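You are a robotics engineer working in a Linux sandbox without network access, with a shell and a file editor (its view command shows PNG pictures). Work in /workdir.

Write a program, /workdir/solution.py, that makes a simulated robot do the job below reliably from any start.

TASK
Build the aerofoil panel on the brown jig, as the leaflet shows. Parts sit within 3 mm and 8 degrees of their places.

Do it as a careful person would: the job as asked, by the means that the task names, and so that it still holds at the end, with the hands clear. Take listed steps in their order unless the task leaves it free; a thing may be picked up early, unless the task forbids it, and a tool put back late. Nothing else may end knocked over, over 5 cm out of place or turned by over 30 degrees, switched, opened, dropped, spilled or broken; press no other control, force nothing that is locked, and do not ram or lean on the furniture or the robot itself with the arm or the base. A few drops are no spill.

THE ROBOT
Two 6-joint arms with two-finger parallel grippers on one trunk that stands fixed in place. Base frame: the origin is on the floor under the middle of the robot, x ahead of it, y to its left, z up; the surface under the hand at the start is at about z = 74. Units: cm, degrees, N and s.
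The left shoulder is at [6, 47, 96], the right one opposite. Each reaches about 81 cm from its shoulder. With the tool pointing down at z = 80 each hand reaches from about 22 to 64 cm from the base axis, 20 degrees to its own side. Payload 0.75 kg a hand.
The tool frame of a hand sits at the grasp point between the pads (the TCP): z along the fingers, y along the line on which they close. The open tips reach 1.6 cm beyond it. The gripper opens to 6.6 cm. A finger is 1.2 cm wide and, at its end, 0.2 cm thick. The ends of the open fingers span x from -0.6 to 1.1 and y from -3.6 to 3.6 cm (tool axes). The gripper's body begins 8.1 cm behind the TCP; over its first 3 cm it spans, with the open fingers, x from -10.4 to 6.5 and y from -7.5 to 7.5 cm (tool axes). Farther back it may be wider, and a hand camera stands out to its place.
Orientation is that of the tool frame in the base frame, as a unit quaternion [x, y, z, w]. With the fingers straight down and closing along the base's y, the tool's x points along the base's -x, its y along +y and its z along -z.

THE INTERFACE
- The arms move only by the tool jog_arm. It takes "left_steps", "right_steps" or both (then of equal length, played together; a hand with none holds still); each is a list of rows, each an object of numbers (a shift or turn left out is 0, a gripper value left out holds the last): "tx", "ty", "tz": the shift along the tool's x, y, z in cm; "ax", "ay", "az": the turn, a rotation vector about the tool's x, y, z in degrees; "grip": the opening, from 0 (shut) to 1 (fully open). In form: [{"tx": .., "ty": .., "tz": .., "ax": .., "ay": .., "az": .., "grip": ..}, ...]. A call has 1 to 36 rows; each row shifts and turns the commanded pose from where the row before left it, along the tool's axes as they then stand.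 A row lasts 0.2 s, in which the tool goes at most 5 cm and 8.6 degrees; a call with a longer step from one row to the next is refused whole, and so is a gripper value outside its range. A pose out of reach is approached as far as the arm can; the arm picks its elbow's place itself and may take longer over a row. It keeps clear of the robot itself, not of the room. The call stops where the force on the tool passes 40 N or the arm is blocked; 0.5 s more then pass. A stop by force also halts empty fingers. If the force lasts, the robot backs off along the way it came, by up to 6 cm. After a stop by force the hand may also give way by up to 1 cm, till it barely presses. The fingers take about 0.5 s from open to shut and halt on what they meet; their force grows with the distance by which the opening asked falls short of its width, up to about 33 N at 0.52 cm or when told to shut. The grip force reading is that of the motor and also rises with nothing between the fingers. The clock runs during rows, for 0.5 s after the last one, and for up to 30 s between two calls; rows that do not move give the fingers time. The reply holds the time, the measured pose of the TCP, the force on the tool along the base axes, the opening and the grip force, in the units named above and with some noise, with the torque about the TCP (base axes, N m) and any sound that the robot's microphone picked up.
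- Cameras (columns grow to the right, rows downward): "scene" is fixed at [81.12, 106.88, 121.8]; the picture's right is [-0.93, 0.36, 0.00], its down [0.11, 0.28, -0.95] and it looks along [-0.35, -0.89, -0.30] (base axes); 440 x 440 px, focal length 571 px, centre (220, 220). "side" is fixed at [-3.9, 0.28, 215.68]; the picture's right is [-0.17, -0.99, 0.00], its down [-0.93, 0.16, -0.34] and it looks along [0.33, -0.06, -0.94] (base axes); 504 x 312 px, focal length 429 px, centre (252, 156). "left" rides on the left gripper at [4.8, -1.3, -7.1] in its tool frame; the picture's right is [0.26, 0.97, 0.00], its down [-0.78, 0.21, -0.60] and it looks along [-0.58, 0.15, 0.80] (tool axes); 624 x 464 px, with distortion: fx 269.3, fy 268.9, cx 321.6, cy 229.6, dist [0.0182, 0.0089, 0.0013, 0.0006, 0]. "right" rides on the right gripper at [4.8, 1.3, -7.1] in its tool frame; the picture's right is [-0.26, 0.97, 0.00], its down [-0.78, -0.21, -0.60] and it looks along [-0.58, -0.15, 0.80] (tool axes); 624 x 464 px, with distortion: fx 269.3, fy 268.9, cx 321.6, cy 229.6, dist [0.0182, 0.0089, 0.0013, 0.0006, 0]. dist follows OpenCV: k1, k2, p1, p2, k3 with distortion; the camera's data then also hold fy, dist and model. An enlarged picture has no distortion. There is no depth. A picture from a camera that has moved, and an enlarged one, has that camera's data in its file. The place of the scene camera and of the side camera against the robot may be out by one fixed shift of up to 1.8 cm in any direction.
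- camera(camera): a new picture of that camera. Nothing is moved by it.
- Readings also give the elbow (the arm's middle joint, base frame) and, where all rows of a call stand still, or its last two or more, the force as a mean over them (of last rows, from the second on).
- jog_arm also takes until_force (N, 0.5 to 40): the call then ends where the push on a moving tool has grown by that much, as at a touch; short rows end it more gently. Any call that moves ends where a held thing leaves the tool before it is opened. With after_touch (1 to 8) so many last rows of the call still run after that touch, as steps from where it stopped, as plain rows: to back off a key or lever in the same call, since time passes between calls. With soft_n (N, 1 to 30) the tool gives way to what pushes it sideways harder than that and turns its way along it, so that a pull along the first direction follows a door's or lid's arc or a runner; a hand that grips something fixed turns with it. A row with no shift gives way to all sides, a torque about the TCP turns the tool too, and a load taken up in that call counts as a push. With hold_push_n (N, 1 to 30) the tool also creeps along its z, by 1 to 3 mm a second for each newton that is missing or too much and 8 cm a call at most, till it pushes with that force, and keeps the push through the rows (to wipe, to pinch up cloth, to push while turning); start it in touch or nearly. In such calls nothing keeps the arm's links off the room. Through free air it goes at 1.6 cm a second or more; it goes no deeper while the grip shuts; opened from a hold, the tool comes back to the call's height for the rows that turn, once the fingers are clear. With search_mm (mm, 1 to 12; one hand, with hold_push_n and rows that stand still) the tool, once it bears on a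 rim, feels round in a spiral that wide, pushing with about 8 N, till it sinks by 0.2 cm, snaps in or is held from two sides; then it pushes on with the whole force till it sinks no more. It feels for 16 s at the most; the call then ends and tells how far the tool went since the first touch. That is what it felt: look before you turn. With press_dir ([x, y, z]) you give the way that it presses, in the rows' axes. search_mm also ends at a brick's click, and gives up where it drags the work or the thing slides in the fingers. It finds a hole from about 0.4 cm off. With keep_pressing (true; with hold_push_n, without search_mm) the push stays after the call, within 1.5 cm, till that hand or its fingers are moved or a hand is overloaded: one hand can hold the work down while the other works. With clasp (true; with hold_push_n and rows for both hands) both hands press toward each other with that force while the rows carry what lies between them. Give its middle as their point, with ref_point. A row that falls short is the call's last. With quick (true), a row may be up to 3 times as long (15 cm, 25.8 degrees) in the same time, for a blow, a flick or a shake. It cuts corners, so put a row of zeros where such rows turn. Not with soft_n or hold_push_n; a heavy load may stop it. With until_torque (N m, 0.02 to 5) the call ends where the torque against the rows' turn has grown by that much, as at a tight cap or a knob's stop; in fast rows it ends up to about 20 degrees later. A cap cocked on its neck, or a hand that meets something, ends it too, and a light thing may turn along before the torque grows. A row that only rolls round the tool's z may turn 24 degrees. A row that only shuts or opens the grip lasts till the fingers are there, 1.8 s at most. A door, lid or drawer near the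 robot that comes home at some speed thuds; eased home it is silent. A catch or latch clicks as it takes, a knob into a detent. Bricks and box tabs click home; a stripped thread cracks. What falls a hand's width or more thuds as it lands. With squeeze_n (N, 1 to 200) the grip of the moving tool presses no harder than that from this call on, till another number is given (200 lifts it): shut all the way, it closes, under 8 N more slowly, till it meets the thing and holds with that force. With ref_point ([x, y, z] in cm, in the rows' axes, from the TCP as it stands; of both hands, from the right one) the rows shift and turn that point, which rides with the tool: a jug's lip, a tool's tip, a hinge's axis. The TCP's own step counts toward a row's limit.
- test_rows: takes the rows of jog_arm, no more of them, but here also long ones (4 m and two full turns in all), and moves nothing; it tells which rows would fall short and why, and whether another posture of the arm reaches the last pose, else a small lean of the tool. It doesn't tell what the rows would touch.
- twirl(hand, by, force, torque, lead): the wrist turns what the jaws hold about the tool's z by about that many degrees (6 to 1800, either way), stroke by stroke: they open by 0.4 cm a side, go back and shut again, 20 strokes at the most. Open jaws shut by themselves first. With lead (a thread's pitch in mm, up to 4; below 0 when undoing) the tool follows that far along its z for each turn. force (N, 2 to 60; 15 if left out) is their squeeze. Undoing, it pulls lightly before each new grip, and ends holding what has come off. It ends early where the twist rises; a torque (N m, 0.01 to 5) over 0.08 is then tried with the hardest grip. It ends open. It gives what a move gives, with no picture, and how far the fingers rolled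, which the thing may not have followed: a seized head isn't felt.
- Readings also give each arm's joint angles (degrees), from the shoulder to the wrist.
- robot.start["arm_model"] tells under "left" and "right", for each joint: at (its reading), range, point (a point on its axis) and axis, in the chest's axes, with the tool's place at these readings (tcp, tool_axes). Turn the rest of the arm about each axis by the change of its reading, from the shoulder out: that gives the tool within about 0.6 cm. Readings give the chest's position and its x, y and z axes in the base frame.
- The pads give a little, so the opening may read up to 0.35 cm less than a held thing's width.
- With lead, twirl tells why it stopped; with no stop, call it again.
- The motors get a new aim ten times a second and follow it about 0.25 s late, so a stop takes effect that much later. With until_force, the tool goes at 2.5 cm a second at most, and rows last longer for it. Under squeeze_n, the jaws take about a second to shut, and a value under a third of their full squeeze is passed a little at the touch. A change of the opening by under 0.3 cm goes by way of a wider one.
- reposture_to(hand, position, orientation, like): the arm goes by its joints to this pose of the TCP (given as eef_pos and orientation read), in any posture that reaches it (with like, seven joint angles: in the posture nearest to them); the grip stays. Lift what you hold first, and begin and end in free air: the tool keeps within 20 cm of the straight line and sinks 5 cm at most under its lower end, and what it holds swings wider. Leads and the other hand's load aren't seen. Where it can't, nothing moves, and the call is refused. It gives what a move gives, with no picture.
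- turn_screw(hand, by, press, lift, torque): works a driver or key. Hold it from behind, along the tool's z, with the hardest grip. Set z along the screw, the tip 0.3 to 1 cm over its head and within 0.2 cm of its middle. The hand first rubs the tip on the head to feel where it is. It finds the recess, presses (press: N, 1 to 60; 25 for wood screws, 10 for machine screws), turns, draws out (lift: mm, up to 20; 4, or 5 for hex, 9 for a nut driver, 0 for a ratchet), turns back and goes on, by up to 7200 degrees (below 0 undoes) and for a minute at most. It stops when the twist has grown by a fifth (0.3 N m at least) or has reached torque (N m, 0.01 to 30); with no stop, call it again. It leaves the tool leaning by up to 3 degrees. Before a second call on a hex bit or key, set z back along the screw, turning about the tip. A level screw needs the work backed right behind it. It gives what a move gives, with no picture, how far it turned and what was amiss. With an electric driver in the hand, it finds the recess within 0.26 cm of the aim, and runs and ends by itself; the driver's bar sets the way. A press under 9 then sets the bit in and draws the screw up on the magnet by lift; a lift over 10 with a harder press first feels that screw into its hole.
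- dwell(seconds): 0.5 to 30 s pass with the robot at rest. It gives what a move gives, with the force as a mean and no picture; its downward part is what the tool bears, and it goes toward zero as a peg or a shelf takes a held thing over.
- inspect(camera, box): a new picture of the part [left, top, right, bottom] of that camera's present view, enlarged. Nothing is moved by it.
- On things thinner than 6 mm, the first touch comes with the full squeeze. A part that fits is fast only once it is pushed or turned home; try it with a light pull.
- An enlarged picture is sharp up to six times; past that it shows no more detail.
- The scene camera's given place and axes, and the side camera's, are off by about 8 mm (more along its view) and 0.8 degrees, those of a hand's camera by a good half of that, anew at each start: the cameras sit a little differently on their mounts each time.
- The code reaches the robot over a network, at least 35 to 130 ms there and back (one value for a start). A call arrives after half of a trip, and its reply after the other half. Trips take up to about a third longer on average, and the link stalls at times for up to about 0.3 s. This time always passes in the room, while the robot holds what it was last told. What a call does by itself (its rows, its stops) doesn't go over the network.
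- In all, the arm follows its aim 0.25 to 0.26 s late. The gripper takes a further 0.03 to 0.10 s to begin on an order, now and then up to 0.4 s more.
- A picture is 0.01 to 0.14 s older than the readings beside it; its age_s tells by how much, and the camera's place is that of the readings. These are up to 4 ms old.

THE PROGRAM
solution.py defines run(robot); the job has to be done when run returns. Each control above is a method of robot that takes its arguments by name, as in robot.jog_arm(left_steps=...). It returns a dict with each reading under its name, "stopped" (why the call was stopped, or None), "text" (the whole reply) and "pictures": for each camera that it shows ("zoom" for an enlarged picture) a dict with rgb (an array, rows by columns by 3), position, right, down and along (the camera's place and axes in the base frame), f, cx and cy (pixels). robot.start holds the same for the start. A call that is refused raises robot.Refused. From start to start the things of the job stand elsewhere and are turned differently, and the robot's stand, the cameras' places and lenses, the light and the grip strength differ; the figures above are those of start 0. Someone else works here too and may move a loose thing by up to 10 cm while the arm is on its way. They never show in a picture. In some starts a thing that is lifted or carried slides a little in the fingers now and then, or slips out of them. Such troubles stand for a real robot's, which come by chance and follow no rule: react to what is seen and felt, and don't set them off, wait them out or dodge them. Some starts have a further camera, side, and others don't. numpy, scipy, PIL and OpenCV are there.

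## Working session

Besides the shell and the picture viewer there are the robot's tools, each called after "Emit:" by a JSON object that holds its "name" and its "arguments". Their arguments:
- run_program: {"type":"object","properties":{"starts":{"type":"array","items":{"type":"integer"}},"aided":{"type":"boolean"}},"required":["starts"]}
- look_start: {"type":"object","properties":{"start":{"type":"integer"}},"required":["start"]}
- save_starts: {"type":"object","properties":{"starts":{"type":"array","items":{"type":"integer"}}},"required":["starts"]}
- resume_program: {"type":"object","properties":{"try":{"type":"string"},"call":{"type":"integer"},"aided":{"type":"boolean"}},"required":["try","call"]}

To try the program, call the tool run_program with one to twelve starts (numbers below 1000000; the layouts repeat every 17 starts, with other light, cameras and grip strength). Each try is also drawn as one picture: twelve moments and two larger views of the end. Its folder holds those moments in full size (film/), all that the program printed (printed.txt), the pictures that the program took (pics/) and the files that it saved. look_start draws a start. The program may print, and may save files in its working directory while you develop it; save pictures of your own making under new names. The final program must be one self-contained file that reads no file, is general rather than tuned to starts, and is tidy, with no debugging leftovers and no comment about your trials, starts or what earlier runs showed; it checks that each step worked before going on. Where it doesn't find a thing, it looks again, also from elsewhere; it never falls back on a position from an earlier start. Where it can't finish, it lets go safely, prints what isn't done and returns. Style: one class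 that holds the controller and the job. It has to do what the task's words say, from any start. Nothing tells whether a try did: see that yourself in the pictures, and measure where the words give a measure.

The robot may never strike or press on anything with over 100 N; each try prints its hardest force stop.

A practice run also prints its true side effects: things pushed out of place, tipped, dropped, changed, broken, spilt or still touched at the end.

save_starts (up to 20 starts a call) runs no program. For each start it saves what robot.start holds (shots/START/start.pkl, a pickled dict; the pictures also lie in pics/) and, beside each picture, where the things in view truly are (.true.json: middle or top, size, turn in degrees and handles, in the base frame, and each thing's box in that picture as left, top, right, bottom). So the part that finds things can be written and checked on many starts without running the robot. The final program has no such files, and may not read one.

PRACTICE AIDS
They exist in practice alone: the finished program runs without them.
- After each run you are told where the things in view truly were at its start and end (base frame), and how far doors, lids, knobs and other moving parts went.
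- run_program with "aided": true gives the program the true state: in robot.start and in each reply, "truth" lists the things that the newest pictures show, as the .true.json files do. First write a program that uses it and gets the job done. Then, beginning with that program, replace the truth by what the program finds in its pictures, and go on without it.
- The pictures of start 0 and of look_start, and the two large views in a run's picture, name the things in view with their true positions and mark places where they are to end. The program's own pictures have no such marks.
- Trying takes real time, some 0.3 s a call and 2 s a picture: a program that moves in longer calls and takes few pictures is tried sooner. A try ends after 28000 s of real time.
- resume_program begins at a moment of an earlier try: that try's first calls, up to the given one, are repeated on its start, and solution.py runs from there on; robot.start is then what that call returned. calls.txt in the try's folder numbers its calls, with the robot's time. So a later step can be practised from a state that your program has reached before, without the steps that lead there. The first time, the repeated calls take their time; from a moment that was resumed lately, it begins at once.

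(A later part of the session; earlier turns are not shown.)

View /workdir/tmp/m2.png

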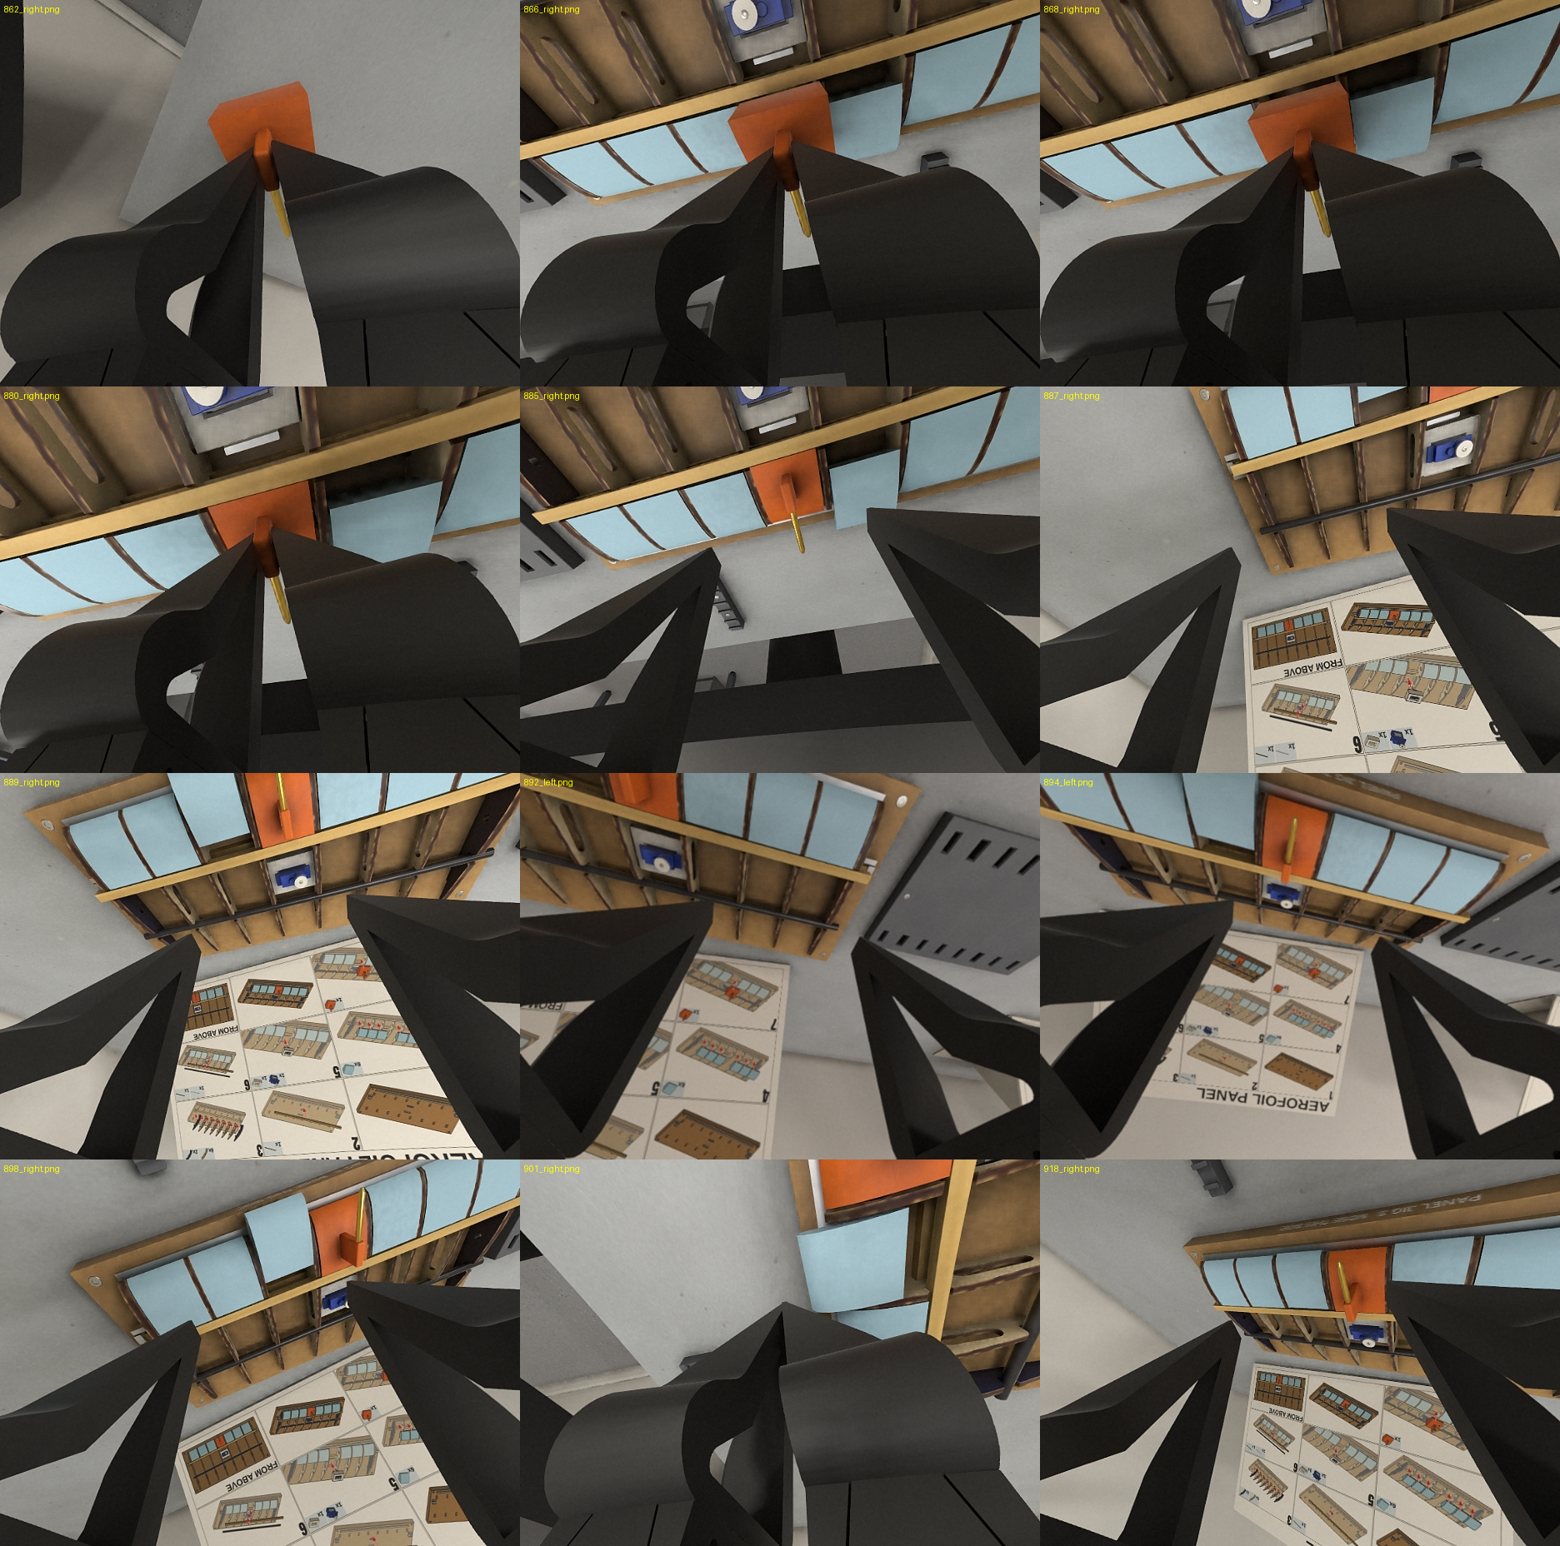

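```bash
cd /workdir; python - <<'E'
from PIL import Image
import glob,os
fs=sorted(glob.glob('/workdir/runs/044_start311/pics/*.png'),key=lambda f:int(os.path.basename(f).split('_')[0]))
fs=[f for f in fs if 700<int(os.path.basename(f).split('_')[0])<860]
print([os.path.basename(f) for f in fs], len(fs))
from PIL import ImageDraw
n=len(fs);c=6;r=(n+c-1)//c
W=Image.new('RGB',(312*c,232*r))
for k,f in enumerate(fs):
    im=Image.open(f).convert('RGB').resize((312,232)); ImageDraw.Draw(im).text((5,5),os.path.basename(f),fill=(255,255,0)); W.paste(im,(312*(k%c),232*(k//c)))
W.save('/workdir/tmp/m2.png')
E
```

```text
['702_right.png', '704_right.png', '710_right.png', '713_right.png', '715_right.png', '724_right.png', '729_right.png', '732_right.png', '741_right.png', '743_right.png', '745_left.png', '753_left.png', '755_left.png', '757_right.png', '767_right.png', '770_left.png', '771_right.png', '773_left.png', '774_right.png', '777_left.png', '778_right.png', '780_left.png', '781_right.png', '783_left.png', '784_right.png', '792_left.png', '793_right.png', '795_left.png', '796_right.png', '800_left.png', '801_right.png', '806_left.png', '807_right.png', '811_right.png', '819_right.png', '822_left.png', '823_right.png', '825_left.png', '826_right.png', '828_left.png', '829_right.png', '844_left.png', '845_right.png', '850_left.png', '851_right.png', '854_right.png'] 46
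```

View /workdir/tmp/m2.png

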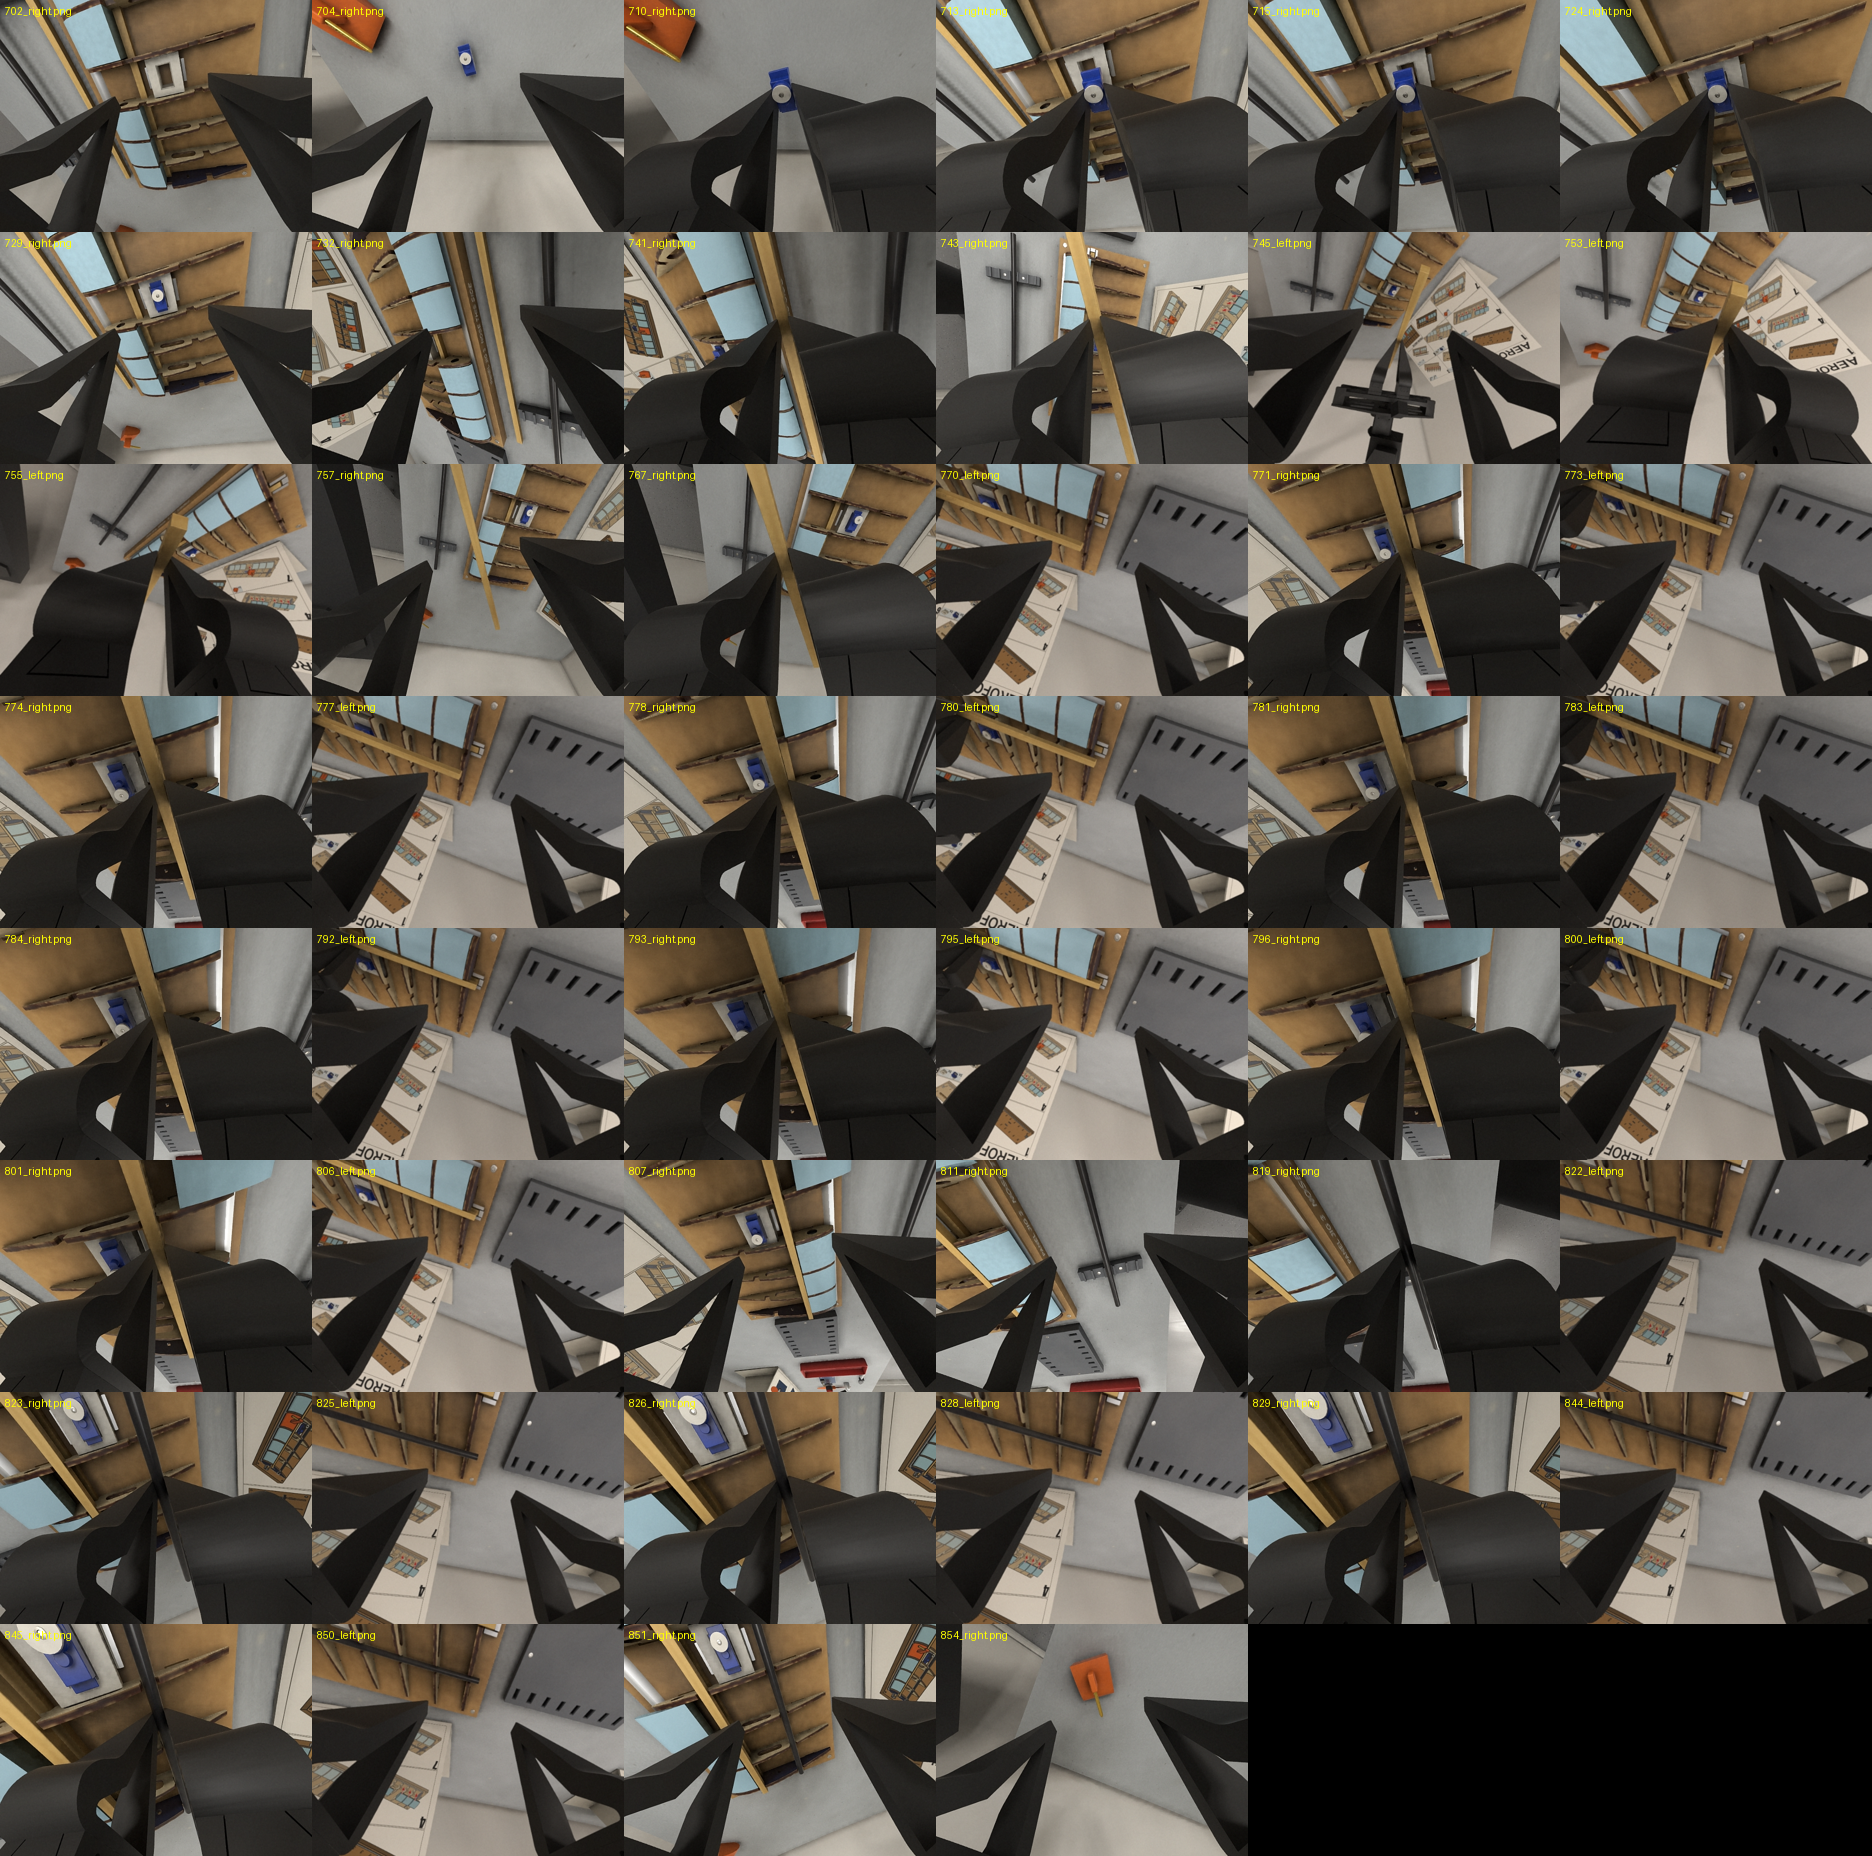

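```bash
cd /workdir; cat src/e_core.py; cat src/c_arm.py
```

```text
class Failed(Exception):
    """A step did not work."""


TROUBLE = Failed, ArithmeticError, IndexError, ValueError, cv2.error     # also those of pictures that make no sense


class PanelBuilder:
    RELAY = 12      # what a change of hands costs in a plan

    def __init__(self, robot):
        self.robot = robot
        self.right, self.left = self.arms = Arm("right", robot.start), Arm("left", robot.start)
        self.jig, self.board, self.fittings = Thing(jig()), Shape(), Shape()
        self.board.add_solid(self.jig.shape.solids[0][0])
        self.fittings.solids = self.jig.shape.solids[1:]
        self.room, self.trunk, self.leaflet = Thing(room()), Thing(trunk(), np.eye(4)), Thing(leaflet())
        self.rack, self.stand = Thing(rack()), Thing(stand())
        for arm in self.arms:
            arm.body = Thing(gripper(6.6), arm.tool())
        self.things = [self.jig, self.room, self.trunk, self.leaflet, self.rack, self.stand,
                       self.right.body, self.left.body]
        self.kinds, self.steps, self.known_pairs = kinds(), leaflet_steps(), {}
        self.hints = []         # kinds of parts, each with a spot that is worth a closer look
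        self.failures = 0       # in the present step
        self.tried = []         # the arms and grasps that it has reached with
        self.reference = self.jig.shape
        self.random = np.random.default_rng(0)
        per_arm = [2.0] * 6 + [0.12] * 3 + [0.4] * 3 + [0.1] * 3
        self.covariance = np.diag(np.array(per_arm * 2 + [5.0, 5.0, 5.0]) ** 2)

    # ------------------------------------------------------------ calls

    def call(self, name, **arguments):
        try:
            reply = getattr(self.robot, name)(**arguments)
        except self.robot.Refused as refusal:
            raise Failed(f"a call was refused: {refusal}")
        for arm in self.arms:
            arm.update(reply)
        self.move_hands()
        return reply

    def move_hands(self):
        """Brings the places of the hands, and of what they hold, up to date."""
        for arm in self.arms:
            arm.body.shape, arm.body.place = gripper(opened(arm.width, 0)), arm.tool()
            if arm.held:
                arm.held.place = arm.tool() @ arm.hold

    def holder(self, thing):
        return next((arm for arm in self.arms if arm.held is thing), None)

    def other(self, arm):
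        return self.arms[1 - self.arms.index(arm)]

    def drive(self, arm, aims, rest=0, width=None, **options):
        """Leads an arm's aim through joint postures, a row for each, and rests for some rows."""
        tools = arm.forward(np.r_[[arm.aim], np.reshape(aims, (-1, 6)), np.zeros((0, 6))])
        steps = np.r_[log6(inv(tools[:-1]) @ tools[1:]) if len(aims) else np.zeros((0, 6)), np.zeros((rest, 6))]
        rows = [dict(zip(("tx", "ty", "tz", "ax", "ay", "az"), map(float, step))) for step in steps]
        if width is not None:
            rows[0]["grip"] = float(np.clip(width / 6.6, 0, 1))
        for first in range(0, len(rows), 36):
            reply = self.call("jog_arm", **{arm.name + "_steps": rows[first:first + 36]}, **options)
            if reply["stopped"] or "out of reach" in reply["text"]:
                arm.aim, arm.slack, arm.adrift, arm.parked = arm.q + arm.droop(arm.q), np.zeros(6), True, False
                raise Failed(f"the {arm.name} arm did not finish a move: {reply['stopped'] or 'out of reach'}")
        for aim in aims:
            arm.aim, arm.slack, arm.parked = aim, np.clip(arm.slack + aim - arm.aim, -Arm.PLAY, Arm.PLAY), False

    def pin(self, arm):
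        """Rows only shift the aim; where it is in doubt, this sets it outright, a little above the hand."""
        arm.aim, arm.slack = arm.q + arm.droop(arm.q) - [0, 1.5, 0, 0, 0, 0], -Arm.PLAY * [0, 1, 0, 0, 0, 0]
        tool = arm.forward(arm.aim)
        self.call("reposture_to", hand=arm.name, position=tool[:3, 3].tolist(),
                  like=np.insert(arm.aim * arm.signs, 2, 0).tolist(),
                  orientation=Rotation.from_matrix(tool[:3, :3]).as_quat().tolist())
        arm.adrift = False

    @staticmethod
    def spaced(arm, corners, step=3.0, turn=6.0):
        """Postures along straight lines in the joints, close enough together to be rows."""
        path = []
        for a, b in zip(corners[:-1], corners[1:]):
            tools = arm.forward(np.linspace(a, b, 11))
            distance, angle = apart(tools[:-1], tools[1:])
            count = int(np.ceil(max(10 * distance.max() / step, 10 * angle.max() / turn, abs(b - a).max() / 8, 1e-3)))
            path.extend(np.linspace(a, b, count + 1)[1:])

    def follow(self, arm, postures, load, **options):
        """Takes the joints through postures, each aimed ahead by what its weight, a load and its friction swallow."""
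        slack, last, aims = arm.slack, arm.q, []
        for q in postures:
            slack = np.where(abs(q - last) > 0.04, Arm.PLAY * np.sign(q - last), slack)
            aims.append(q + arm.droop(q) + load + slack)
            last = np.where(abs(q - last) > 0.04, q, last)
        self.drive(arm, self.spaced(arm, [arm.aim] + aims, 4.5, 8), **options)

    def clearance(self, shape, places, skip=(), far=1.5):
        """How near a shape comes to the things at each of its places, up to far."""
        others = [thing for thing in self.things if thing not in skip and thing.place is not None]
        rooms = [thing.shape.clearance(shape, inv(thing.place) @ places, far) for thing in others]
        return np.min([np.full(len(places), far)] + rooms, 0)

    def free_room(self, arm, tools, width=None):
        """The clearance of a hand and of what it holds."""
        skip = (arm.held, arm.body)
        room = self.clearance(gripper(opened(arm.width if width is None else width, 0)), tools, skip)
        other = self.other(arm)
        room = np.fmin(room, elbow_room(arm, arm.joints(tools), other, other.q))
        return room if arm.held is None else np.minimum(room, self.clearance(arm.held.shape, tools @ arm.hold, skip))

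    def route(self, arm, goal, width):
        """Postures that lead a hand to a goal through free air: straight if it can be, else over a net of others."""
        nodes = np.array([arm.q, goal])
        ends = arm.tool(nodes)
        rooms = self.free_room(arm, ends, width)

        def free(postures):
            tools = arm.tool(postures)
            distance, angle = apart(ends[:, None], tools)
            need = np.minimum((rooms[:, None] - 0.15 + 0.08 * distance + 0.008 * angle).min(0), 1.2)
            return self.free_room(arm, tools, width) >= need

        if rooms[1] < 0:
            raise Failed(f"there is no room for the {arm.name} hand at a pose")
        if free(self.spaced(arm, nodes, 1.5, 4)).all():
            return nodes
        back = np.array([3, 7, 12])
        drawn_back = arm.joints(np.r_[backed(ends[:, None], back), ends[:, None] @ shift(z=-back),
                                      shift(z=back) @ ends[:, None]])
        others = np.r_[drawn_back.reshape(-1, 6), [(q[0], -5, 100, 0, 80, q[5]) for q in nodes],
                       np.repeat(nodes, 15, 0) + self.random.normal(0, [5, 4, 7, 8, 8, 12], (30, 6)),
                       np.linspace(*nodes, 60)
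                       + self.random.normal([0, -8, 0, 0, 0, 0], [14, 8, 10, 10, 12, 25], (60, 6))]
        others = others[arm.room(others) > 0]
        nodes = np.r_[nodes, others[free(others)]]
        lengths, checked = np.linalg.norm((nodes[:, None] - nodes) * [1, 1, 0.8, 0.4, 0.5, 0.3], axis=2) + 4, set()
        for _ in range(250):
            path = shortest_path(lengths, 0, 1)[1]
            if not path:
                break
            leg = next((leg for leg in zip(path[:-1], path[1:]) if leg not in checked), None)
            if leg is None:
                return nodes[path]
            checked.add(leg)
            if not free(self.spaced(arm, nodes[list(leg)], 1.5, 4)).all():
                lengths[leg] = lengths[leg[::-1]] = np.inf
        raise Failed(f"the {arm.name} arm has no free way")

    def travel(self, arm, goal, rest=2, width=None):
        if arm.adrift:
            self.pin(arm)
        arm.trim = np.eye(4)
        posture = arm.joints(goal)
        if arm.room(posture) < -2:
            raise Failed(f"a pose is out of the {arm.name} arm's reach")
        if width is not None and width < arm.width - 0.3:
            self.grip(arm, width)
        self.follow(arm, self.spaced(arm, self.route(arm, posture, width)), 0, rest=rest, width=width)
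        arm.sag = arm.load()
        if arm.held:
            self.check_grip(arm)

    def grip(self, arm, width):
        self.drive(arm, [], 1, width)

    # ------------------------------------------------------------ looking

    def look(self, arm):
        view = View(self.robot.camera(camera=arm.name)["pictures"][arm.name])
        view.arm, view.q, view.camera = arm, arm.q.copy(), arm.tool() @ arm.mount
        view.fingers, view.free = carry(inv(arm.mount), arm.body.shape.triangles), view.valid.copy()
        for triangle in view.pixel(view.fingers):
            cv2.fillConvexPoly(view.free, np.clip(triangle, -3000, 3000).astype(np.int32), 0)
        return view

    def screens(self, view, but=None):
        """The triangles of all things but one, in a camera's frame."""
        others = [thing for thing in self.things if thing not in (but, view.arm.body) and thing.place is not None]
        return np.concatenate([view.fingers] + [carry(inv(view.camera) @ thing.place, thing.shape.triangles)
                                                for thing in others])

    def seat_camera(self, arm, view):
        """Finds the camera's true place on the hand from the outline of the open fingers."""
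        shape, expected, nothing = fingers(arm.width), inv(arm.mount), np.zeros((0, 3, 3))
        across = np.arange(-1.4, 1.41, 0.07)
        places = expected @ shift(*grid(across, across, np.arange(-1.6, 1.61, 0.2)))
        start = places[view.scores(view.edges(shape, expected, nothing, 6), places, 2).argmax()]
        fit = view.fit(shape, expected, doubt(0.5, 0.3), nothing, (5, 3, 2), start)
        if fit.share > 0.6:
            arm.mount = inv(fit.place)
        return fit.share > 0.6

    def calibrate(self, view, start=None):
        """Finds the jig in a picture and learns from it how the arm differs from its readings."""
        arm, first = view.arm, 15 * self.arms.index(view.arm)
        nudges = np.r_[np.zeros((1, 18)), np.eye(18) * 0.01]
        cameras = arm.calibrated(view.q, arm.errors + nudges[:, :15]) @ arm.mount
        places = inv(cameras) @ self.jig.place @ shift(nudges[:, 15], nudges[:, 16]) @ spin("z", nudges[:, 17])
        expected, J = places[0], np.zeros((6, 33))
        J[:, np.r_[first:first + 15, 30:33]] = log6(inv(expected) @ places[1:]).T / 0.01
        A = adjoint(inv(expected))
        spread = J @ self.covariance @ J.T + A @ doubt(0.04, 0.08) @ A.T
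        screens = self.screens(view, self.jig)
        place, left_over, share, _, count = view.fit(self.reference, expected, spread, screens, (5, 3, 2), start)
        if share < 0.45 or count < 40:
            return False
        gain = self.covariance @ J.T @ np.linalg.inv(spread)
        change = gain @ log6(inv(expected) @ place)
        self.covariance = self.covariance - gain @ (spread - left_over) @ gain.T
        for k, each in enumerate(self.arms):
            each.errors = each.errors + change[15 * k:15 * k + 15]
        self.jig.place = self.jig.place @ shift(*change[30:32]) @ spin("z", change[32])
        view.camera = self.jig.place @ inv(place)
        arm.trim = view.camera @ inv(arm.calibrated(view.q, arm.errors) @ arm.mount)
        self.move_hands()
        return True

    def from_above(self, view, z, x=(20, 85), y=(-70, 50), step=0.1):
        """The picture laid out on a level plane: colours, which cells the camera sees, and their places."""
        cells = np.stack(np.meshgrid(np.arange(*x, step), np.arange(*y, step), [z], indexing="ij"), -1)[:, :, 0]
        seen = carry(inv(view.camera), cells)
        pixels = view.pixel(seen)
        visible = (view.sample(view.free, pixels) > 0) & view.inside(pixels) & (seen[..., 2] > 2)
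        return np.log(view.sample(view.tone, pixels)), visible, cells

    def find_jig(self, view):
        """The brown board's rough place in the room, and the jig's place in the camera's frame if its slots show."""
        colour, seen, cells = self.from_above(view, TABLE + BOARD)
        red, green, blue = np.moveaxis(colour, 2, 0)
        clipped = red > np.log(272)
        warm = np.where(clipped, red - blue > 0.15, (red - blue > 0.35) & (red - green > 0.05))
        brown = (seen & warm & (red - green < 0.5)).astype(np.uint8)
        brown = cv2.morphologyEx(brown, cv2.MORPH_CLOSE, np.ones((9, 9), np.uint8))
        brown = cv2.morphologyEx(brown, cv2.MORPH_OPEN, np.ones((35, 35), np.uint8))
        outlines = cv2.findContours(brown, cv2.RETR_EXTERNAL, cv2.CHAIN_APPROX_SIMPLE)[0]
        if not outlines:
            return None, None
        outline = max(outlines, key=cv2.contourArea)
        corners = cells[0, 0, :2] + 0.1 * cv2.boxPoints(cv2.minAreaRect(outline))[:, ::-1]
        short = min(corners[1] - corners[0], corners[2] - corners[1], key=np.linalg.norm)
        yaw = wrap(2 * np.degrees(np.arctan2(short[1], short[0]))) / 2
        rough = shift(*corners.mean(0), TABLE + BOARD) @ spin("z", yaw)
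        board = cv2.erode(cv2.fillConvexPoly(0 * brown, cv2.convexHull(outline), 1), np.ones((15, 15), np.uint8))
        dark = cv2.morphologyEx(colour[..., 0], cv2.MORPH_BLACKHAT, np.ones((15, 15), np.uint8)) > 0.35
        _, _, stats, middles = cv2.connectedComponentsWithStats((dark & seen).astype(np.uint8) & board)
        spots = np.array([(*(cells[0, 0, :2] + 0.1 * middle[::-1]), TABLE + BOARD)
                          for middle, stat in zip(middles[1:], stats[1:]) if 25 < stat[4] < 200]).reshape(-1, 3)
        slots = np.array([(x, y, 0) for x in TABS for y in STATIONS])
        if len(spots) < 10 or cv2.contourArea(outline) < 55000:
            return rough, None
        nearest = np.linalg.norm(carry(rough, slots)[:, None] - spots, axis=2).argmin(1)
        flat = (view.project(spots[nearest]) - view.centre) / view.f
        agree = cv2.findHomography(slots[:, :2], flat, cv2.RANSAC, 2.5 / view.f)[1].ravel() > 0
        if agree.sum() < 10:
            return rough, None
        guess = inv(view.camera) @ rough
        _, turn, move = cv2.solvePnP(slots[agree], flat[agree], np.eye(3), None, cv2.Rodrigues(guess[:3, :3])[0],
                                     guess[:3, 3:].copy(), True)
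        return rough, pose(move.ravel(), cv2.Rodrigues(turn)[0])

    def viewpoint(self, arm, target, distance, yaw=0, lean=0, toward=None):
        """A free pose, as near to the wanted one as can be, from which the camera sees a point past the fingers."""
        outward = np.degrees(np.arctan2(*(target - arm.shoulder)[1::-1]))
        toward = outward if toward is None else toward
        turns, leans, towards = grid(np.arange(-180, 180, 20), np.arange(0, 56, 5), [toward, outward])
        costs = abs(turns) / 4 + abs(leans - lean) + 15 * (towards != toward)
        ahead = arm.mount[:3, 3] * [1, 0, 1] + distance * unit([-0.2, 0, 1])
        poses = pose(target) @ leaning(yaw + turns, leans, towards) @ pose(-ahead)
        good = np.nonzero(arm.room(arm.joints(poses)) > 4)[0]
        for some in np.array_split(good[np.argsort(costs[good])], 12):
            free = some[self.free_room(arm, poses[some], 6.6) > 1.4] if len(some) else some
            if len(free):
                return poses[free[0]]
        raise Failed(f"the {arm.name} arm has no view of a place")

    def park(self, arm):
        """Takes a hand out of the way; if the other hand bars it, that one goes first."""
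        if not arm.parked:
            try:
                self.travel(arm, arm.home, 0)
            except Failed:
                self.travel(self.other(arm), self.other(arm).home, 0)
                self.travel(arm, arm.home, 0)
            arm.parked = True

    def picture_of(self, arm, target, distance, *attitude):
        """A picture of a point; if the arm does not get there, it tries from a little elsewhere."""
        for change in (0, 1.5, 3):
            try:
                self.park(self.other(arm))
                spot = target + self.random.normal(size=3) * [change, change, 0]
                self.travel(arm, self.viewpoint(arm, spot, distance + change, *attitude), width=6.6)
                return self.look(arm)
            except Failed:
                self.recover()
        raise Failed(f"the {arm.name} camera does not get a view of a place")

    def sight_jig(self, arm):
        """Looks over the table, and again at whatever is brown, till the jig shows well enough to calibrate on."""
        for y, x in zip(*grid((-5, -25, 15), (52, 40, 64))):
            target = np.array([x, y, TABLE]) if self.jig.place is None else self.jig.place[:3, 3]
            for _ in range(3):
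                try:
                    view = self.picture_of(arm, target, 38)
                except Failed:
                    break
                rough, start = self.find_jig(view)
                if rough is None:
                    break
                if start is not None:
                    self.jig.place = rough if self.jig.place is None else self.jig.place
                    if self.calibrate(view, start):
                        return
                target = rough[:3, 3] + self.random.normal(size=3) * [2, 2, 0]
        raise Failed("the jig was not found")

    def get_bearings(self):
        """Finds the jig and calibrates both arms on it."""
        for arm in self.arms:
            if not self.seat_camera(arm, View(self.robot.start["pictures"][arm.name])):
                self.park(arm)
                self.seat_camera(arm, self.look(arm))
        for arm in self.arms:
            self.sight_jig(arm)
            self.furnish()
            for y, distance, yaw, lean, toward in ((6, 26, 0, 0, 0), (12, 19, 0, 0, 0), (8, 20, 0, 25, 0),
                                                   (8, 20, 40, 0, 40), (4, 20, 80, 25, 90), (4, 20, 130, 20, 40),
                                                   (8, 19, 180, 35, 0)):
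                target = carry(self.jig.place, (0, y * arm.side, 0))
                self.calibrate(self.picture_of(arm, target, distance, -arm.side * yaw, lean, -arm.side * toward))
        along = self.covariance[:, 30:]
        self.covariance = self.covariance - along @ np.linalg.solve(along[30:], along.T)
        self.furnish()

    def furnish(self):
        """Sets the room by the jig, and keeps the hands off the space behind it till the leaflet has been found."""
        self.room.place, self.leaflet.place = self.jig.place, self.jig.place @ shift(12, 0, -BOARD)


# ---------------------------------------------------------------- the arms

class Arm:
    """The geometry of one arm (waist, shoulder, elbow, forearm roll, wrist pitch, tool roll), and its state."""

    USED = [0, 1, 3, 4, 5, 6]
    PLAY = np.array([0.33, 0.8, 0.35, 0.12, 0.12, 0.12])    # how far friction keeps a moving joint behind its aim

    def __init__(self, name, start):
        model = start["arm_model"][name]
        at, point, axis = (np.array(model[key])[self.USED] for key in ("at", "point", "axis"))
        self.name, self.side = name, np.sign(point[1, 1])
        self.signs = np.array([np.sign(axis[0, 2]), 1, 1] * 2)[[0, 1, 2, 3, 4, 0]]
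        self.limits = np.sort(np.array(model["range"])[self.USED] * self.signs[:, None], axis=1)
        self.shoulder = point[1] + start["chest position"]
        self.upper = carry(inv(spin("z", at[0] * self.signs[0]) @ spin("y", at[1])), point[2] - point[1]) * [1, 0, 1]
        self.forearm = np.linalg.norm(point[4] - point[2])
        self.hand = np.linalg.norm(model["tcp"] - point[4])
        self.home = shift(30, 42 * self.side, 104) @ pointing()
        self.errors = np.zeros(15)      # of the joints' zeros, the hand's seat and the shoulder's place
        self.trim = np.eye(4)           # what the last picture added to these, valid near where it was taken
        self.slack = np.zeros(6)        # where in its play each joint's aim stands
        self.sag = np.zeros(6)          # the load as last seen in free air
        self.adrift, self.parked = True, False
        self.held = self.hold = self.anchor = self.span = self.body = None
        self.misses = 0                 # how often the held part did not go in by this grasp
        self.update(start)
        self.aim = self.q.copy()
        self.mount = inv(self.forward(self.q)) @ View(start["pictures"][name]).camera

    def elbow(self, q):
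        return shift(*self.shoulder) @ spin("z", q[..., 0]) @ spin("y", q[..., 1]) @ shift(*self.upper)

    def forward(self, q):
        """The tool's pose as the motors read it."""
        wrist = self.elbow(q) @ spin("y", q[..., 2]) @ shift(z=self.forearm)
        return wrist @ spin("z", q[..., 3]) @ spin("y", q[..., 4]) @ spin("z", q[..., 5]) @ shift(z=self.hand)

    def inverse(self, T):
        """Joint angles for poses, elbow up and wrist bent down; not a number where they are out of reach."""
        x, y, z = np.moveaxis(T[..., :3, 3] - self.hand * T[..., :3, 2] - self.shoulder, -1, 0)
        upper, crank = np.linalg.norm(self.upper), np.arctan2(self.upper[0], self.upper[2])
        cosine = (x * x + y * y + z * z - upper ** 2 - self.forearm ** 2) / (2 * upper * self.forearm)
        bend = np.arccos(np.where(abs(cosine) < 1, cosine, np.nan))
        below = np.arctan2(self.forearm * np.sin(bend), upper + self.forearm * np.cos(bend))
        slope = np.arctan2(np.hypot(x, y), z) - below
        q = np.degrees([np.arctan2(y, x), slope - crank, bend + crank])
        R = inv(spin("z", q[0]) @ spin("y", q[1] + q[2])) @ T
        wrist = np.degrees([np.arctan2(R[..., 1, 2], R[..., 0, 2]), np.arccos(np.clip(R[..., 2, 2], -1, 1)),
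                            np.arctan2(R[..., 2, 1], -R[..., 2, 0])])
        return np.moveaxis(np.concatenate([q, wrist]), 0, -1)

    def update(self, reply):
        """Takes the readings, each of them rounded, together to find the joint angles."""
        prefix = self.name + "_"
        read = {key[len(prefix):]: np.array(value) for key, value in reply.items() if key.startswith(prefix)}
        q = read["joint angles"][self.USED] * self.signs + np.r_[np.zeros((1, 6)), np.eye(6) * 0.1]
        tool = pose(read["eef_pos"], Rotation.from_quat(read["orientation"]).as_matrix())
        misses = np.c_[log6(inv(tool) @ self.forward(q)) / np.repeat([0.012, 0.04], 3),
                       (self.elbow(q)[:, :3, 3] - read["elbow"]) / 0.012, (q - q[0]) / 0.035]
        self.q = q[0] - 0.1 * np.linalg.lstsq((misses[1:] - misses[0]).T, misses[0], rcond=None)[0]
        self.width = float(read["grip_width"])

    def calibrated(self, q, errors):
        return pose(errors[..., 12:]) @ self.forward(q + errors[..., :6]) @ exp6(errors[..., 6:12])

    def tool(self, q=None):
        """Where the fingers truly are at these joint readings."""
        return self.trim @ self.calibrated(self.q if q is None else q, self.errors)

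    def joints(self, tool):
        """The joint readings at which the fingers truly are at this pose."""
        plain = pose(-self.errors[12:]) @ inv(self.trim) @ tool @ inv(exp6(self.errors[6:12]))
        return self.inverse(plain) - self.errors[:6]

    def room(self, q):
        """By how many degrees a posture stays inside the joints' ranges, short of a straight elbow or wrist."""
        low, high = self.limits[:, 0].copy(), self.limits[:, 1].copy()
        low[2:5], high[3] = (28, -115, 10), 115
        return np.nan_to_num(np.minimum(q - low, high - q).min(-1), nan=-99.0)

    def droop(self, q):
        """How far the aim has to stand off each joint for it to bear the arm's weight."""
        heights = (self.forward(q + np.r_[np.zeros((1, 6)), np.eye(6)]) @ shift(z=-10))[:, 2, 3]
        return (heights[1:] - heights[0]) * [0, 1.38, 0.93, 5.7, 4, 0]

    def load(self):
        """How far the aim stands off each joint beyond what weight and friction account for."""
        return self.aim - self.slack - self.droop(self.q) - self.q

    def strain(self):
        """How far beyond the hand its aim lies because it bears on something."""
        return self.forward(self.q + self.load() - self.sag)[:3, 3] - self.forward(self.q)[:3, 3]

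    def grips(self, width):
        return max(width - 0.55, 0.4 * width) < self.width < width + 0.4

    def spine(self, q):
        """Points along the forearm (eight) and on to the hand's body."""
        elbow, tool = self.elbow(q)[..., :3, 3], self.forward(q)
        wrist, body = (tool[..., :3, 3] - back * tool[..., :3, 2] for back in (self.hand, 10))
        return np.moveaxis(np.concatenate([np.linspace(elbow, wrist, 8), np.linspace(wrist, body, 4)[1:]]), 0, -2)


def elbow_room(one, q_one, other, q_other):
    """The room between the forearm of either arm and the other arm."""
    distances = np.linalg.norm(one.spine(q_one)[..., None, :] - other.spine(q_other)[..., None, :, :], axis=-1)
    distances[..., 8:, 8:] = np.inf
    return distances.min((-1, -2)) - 11
```

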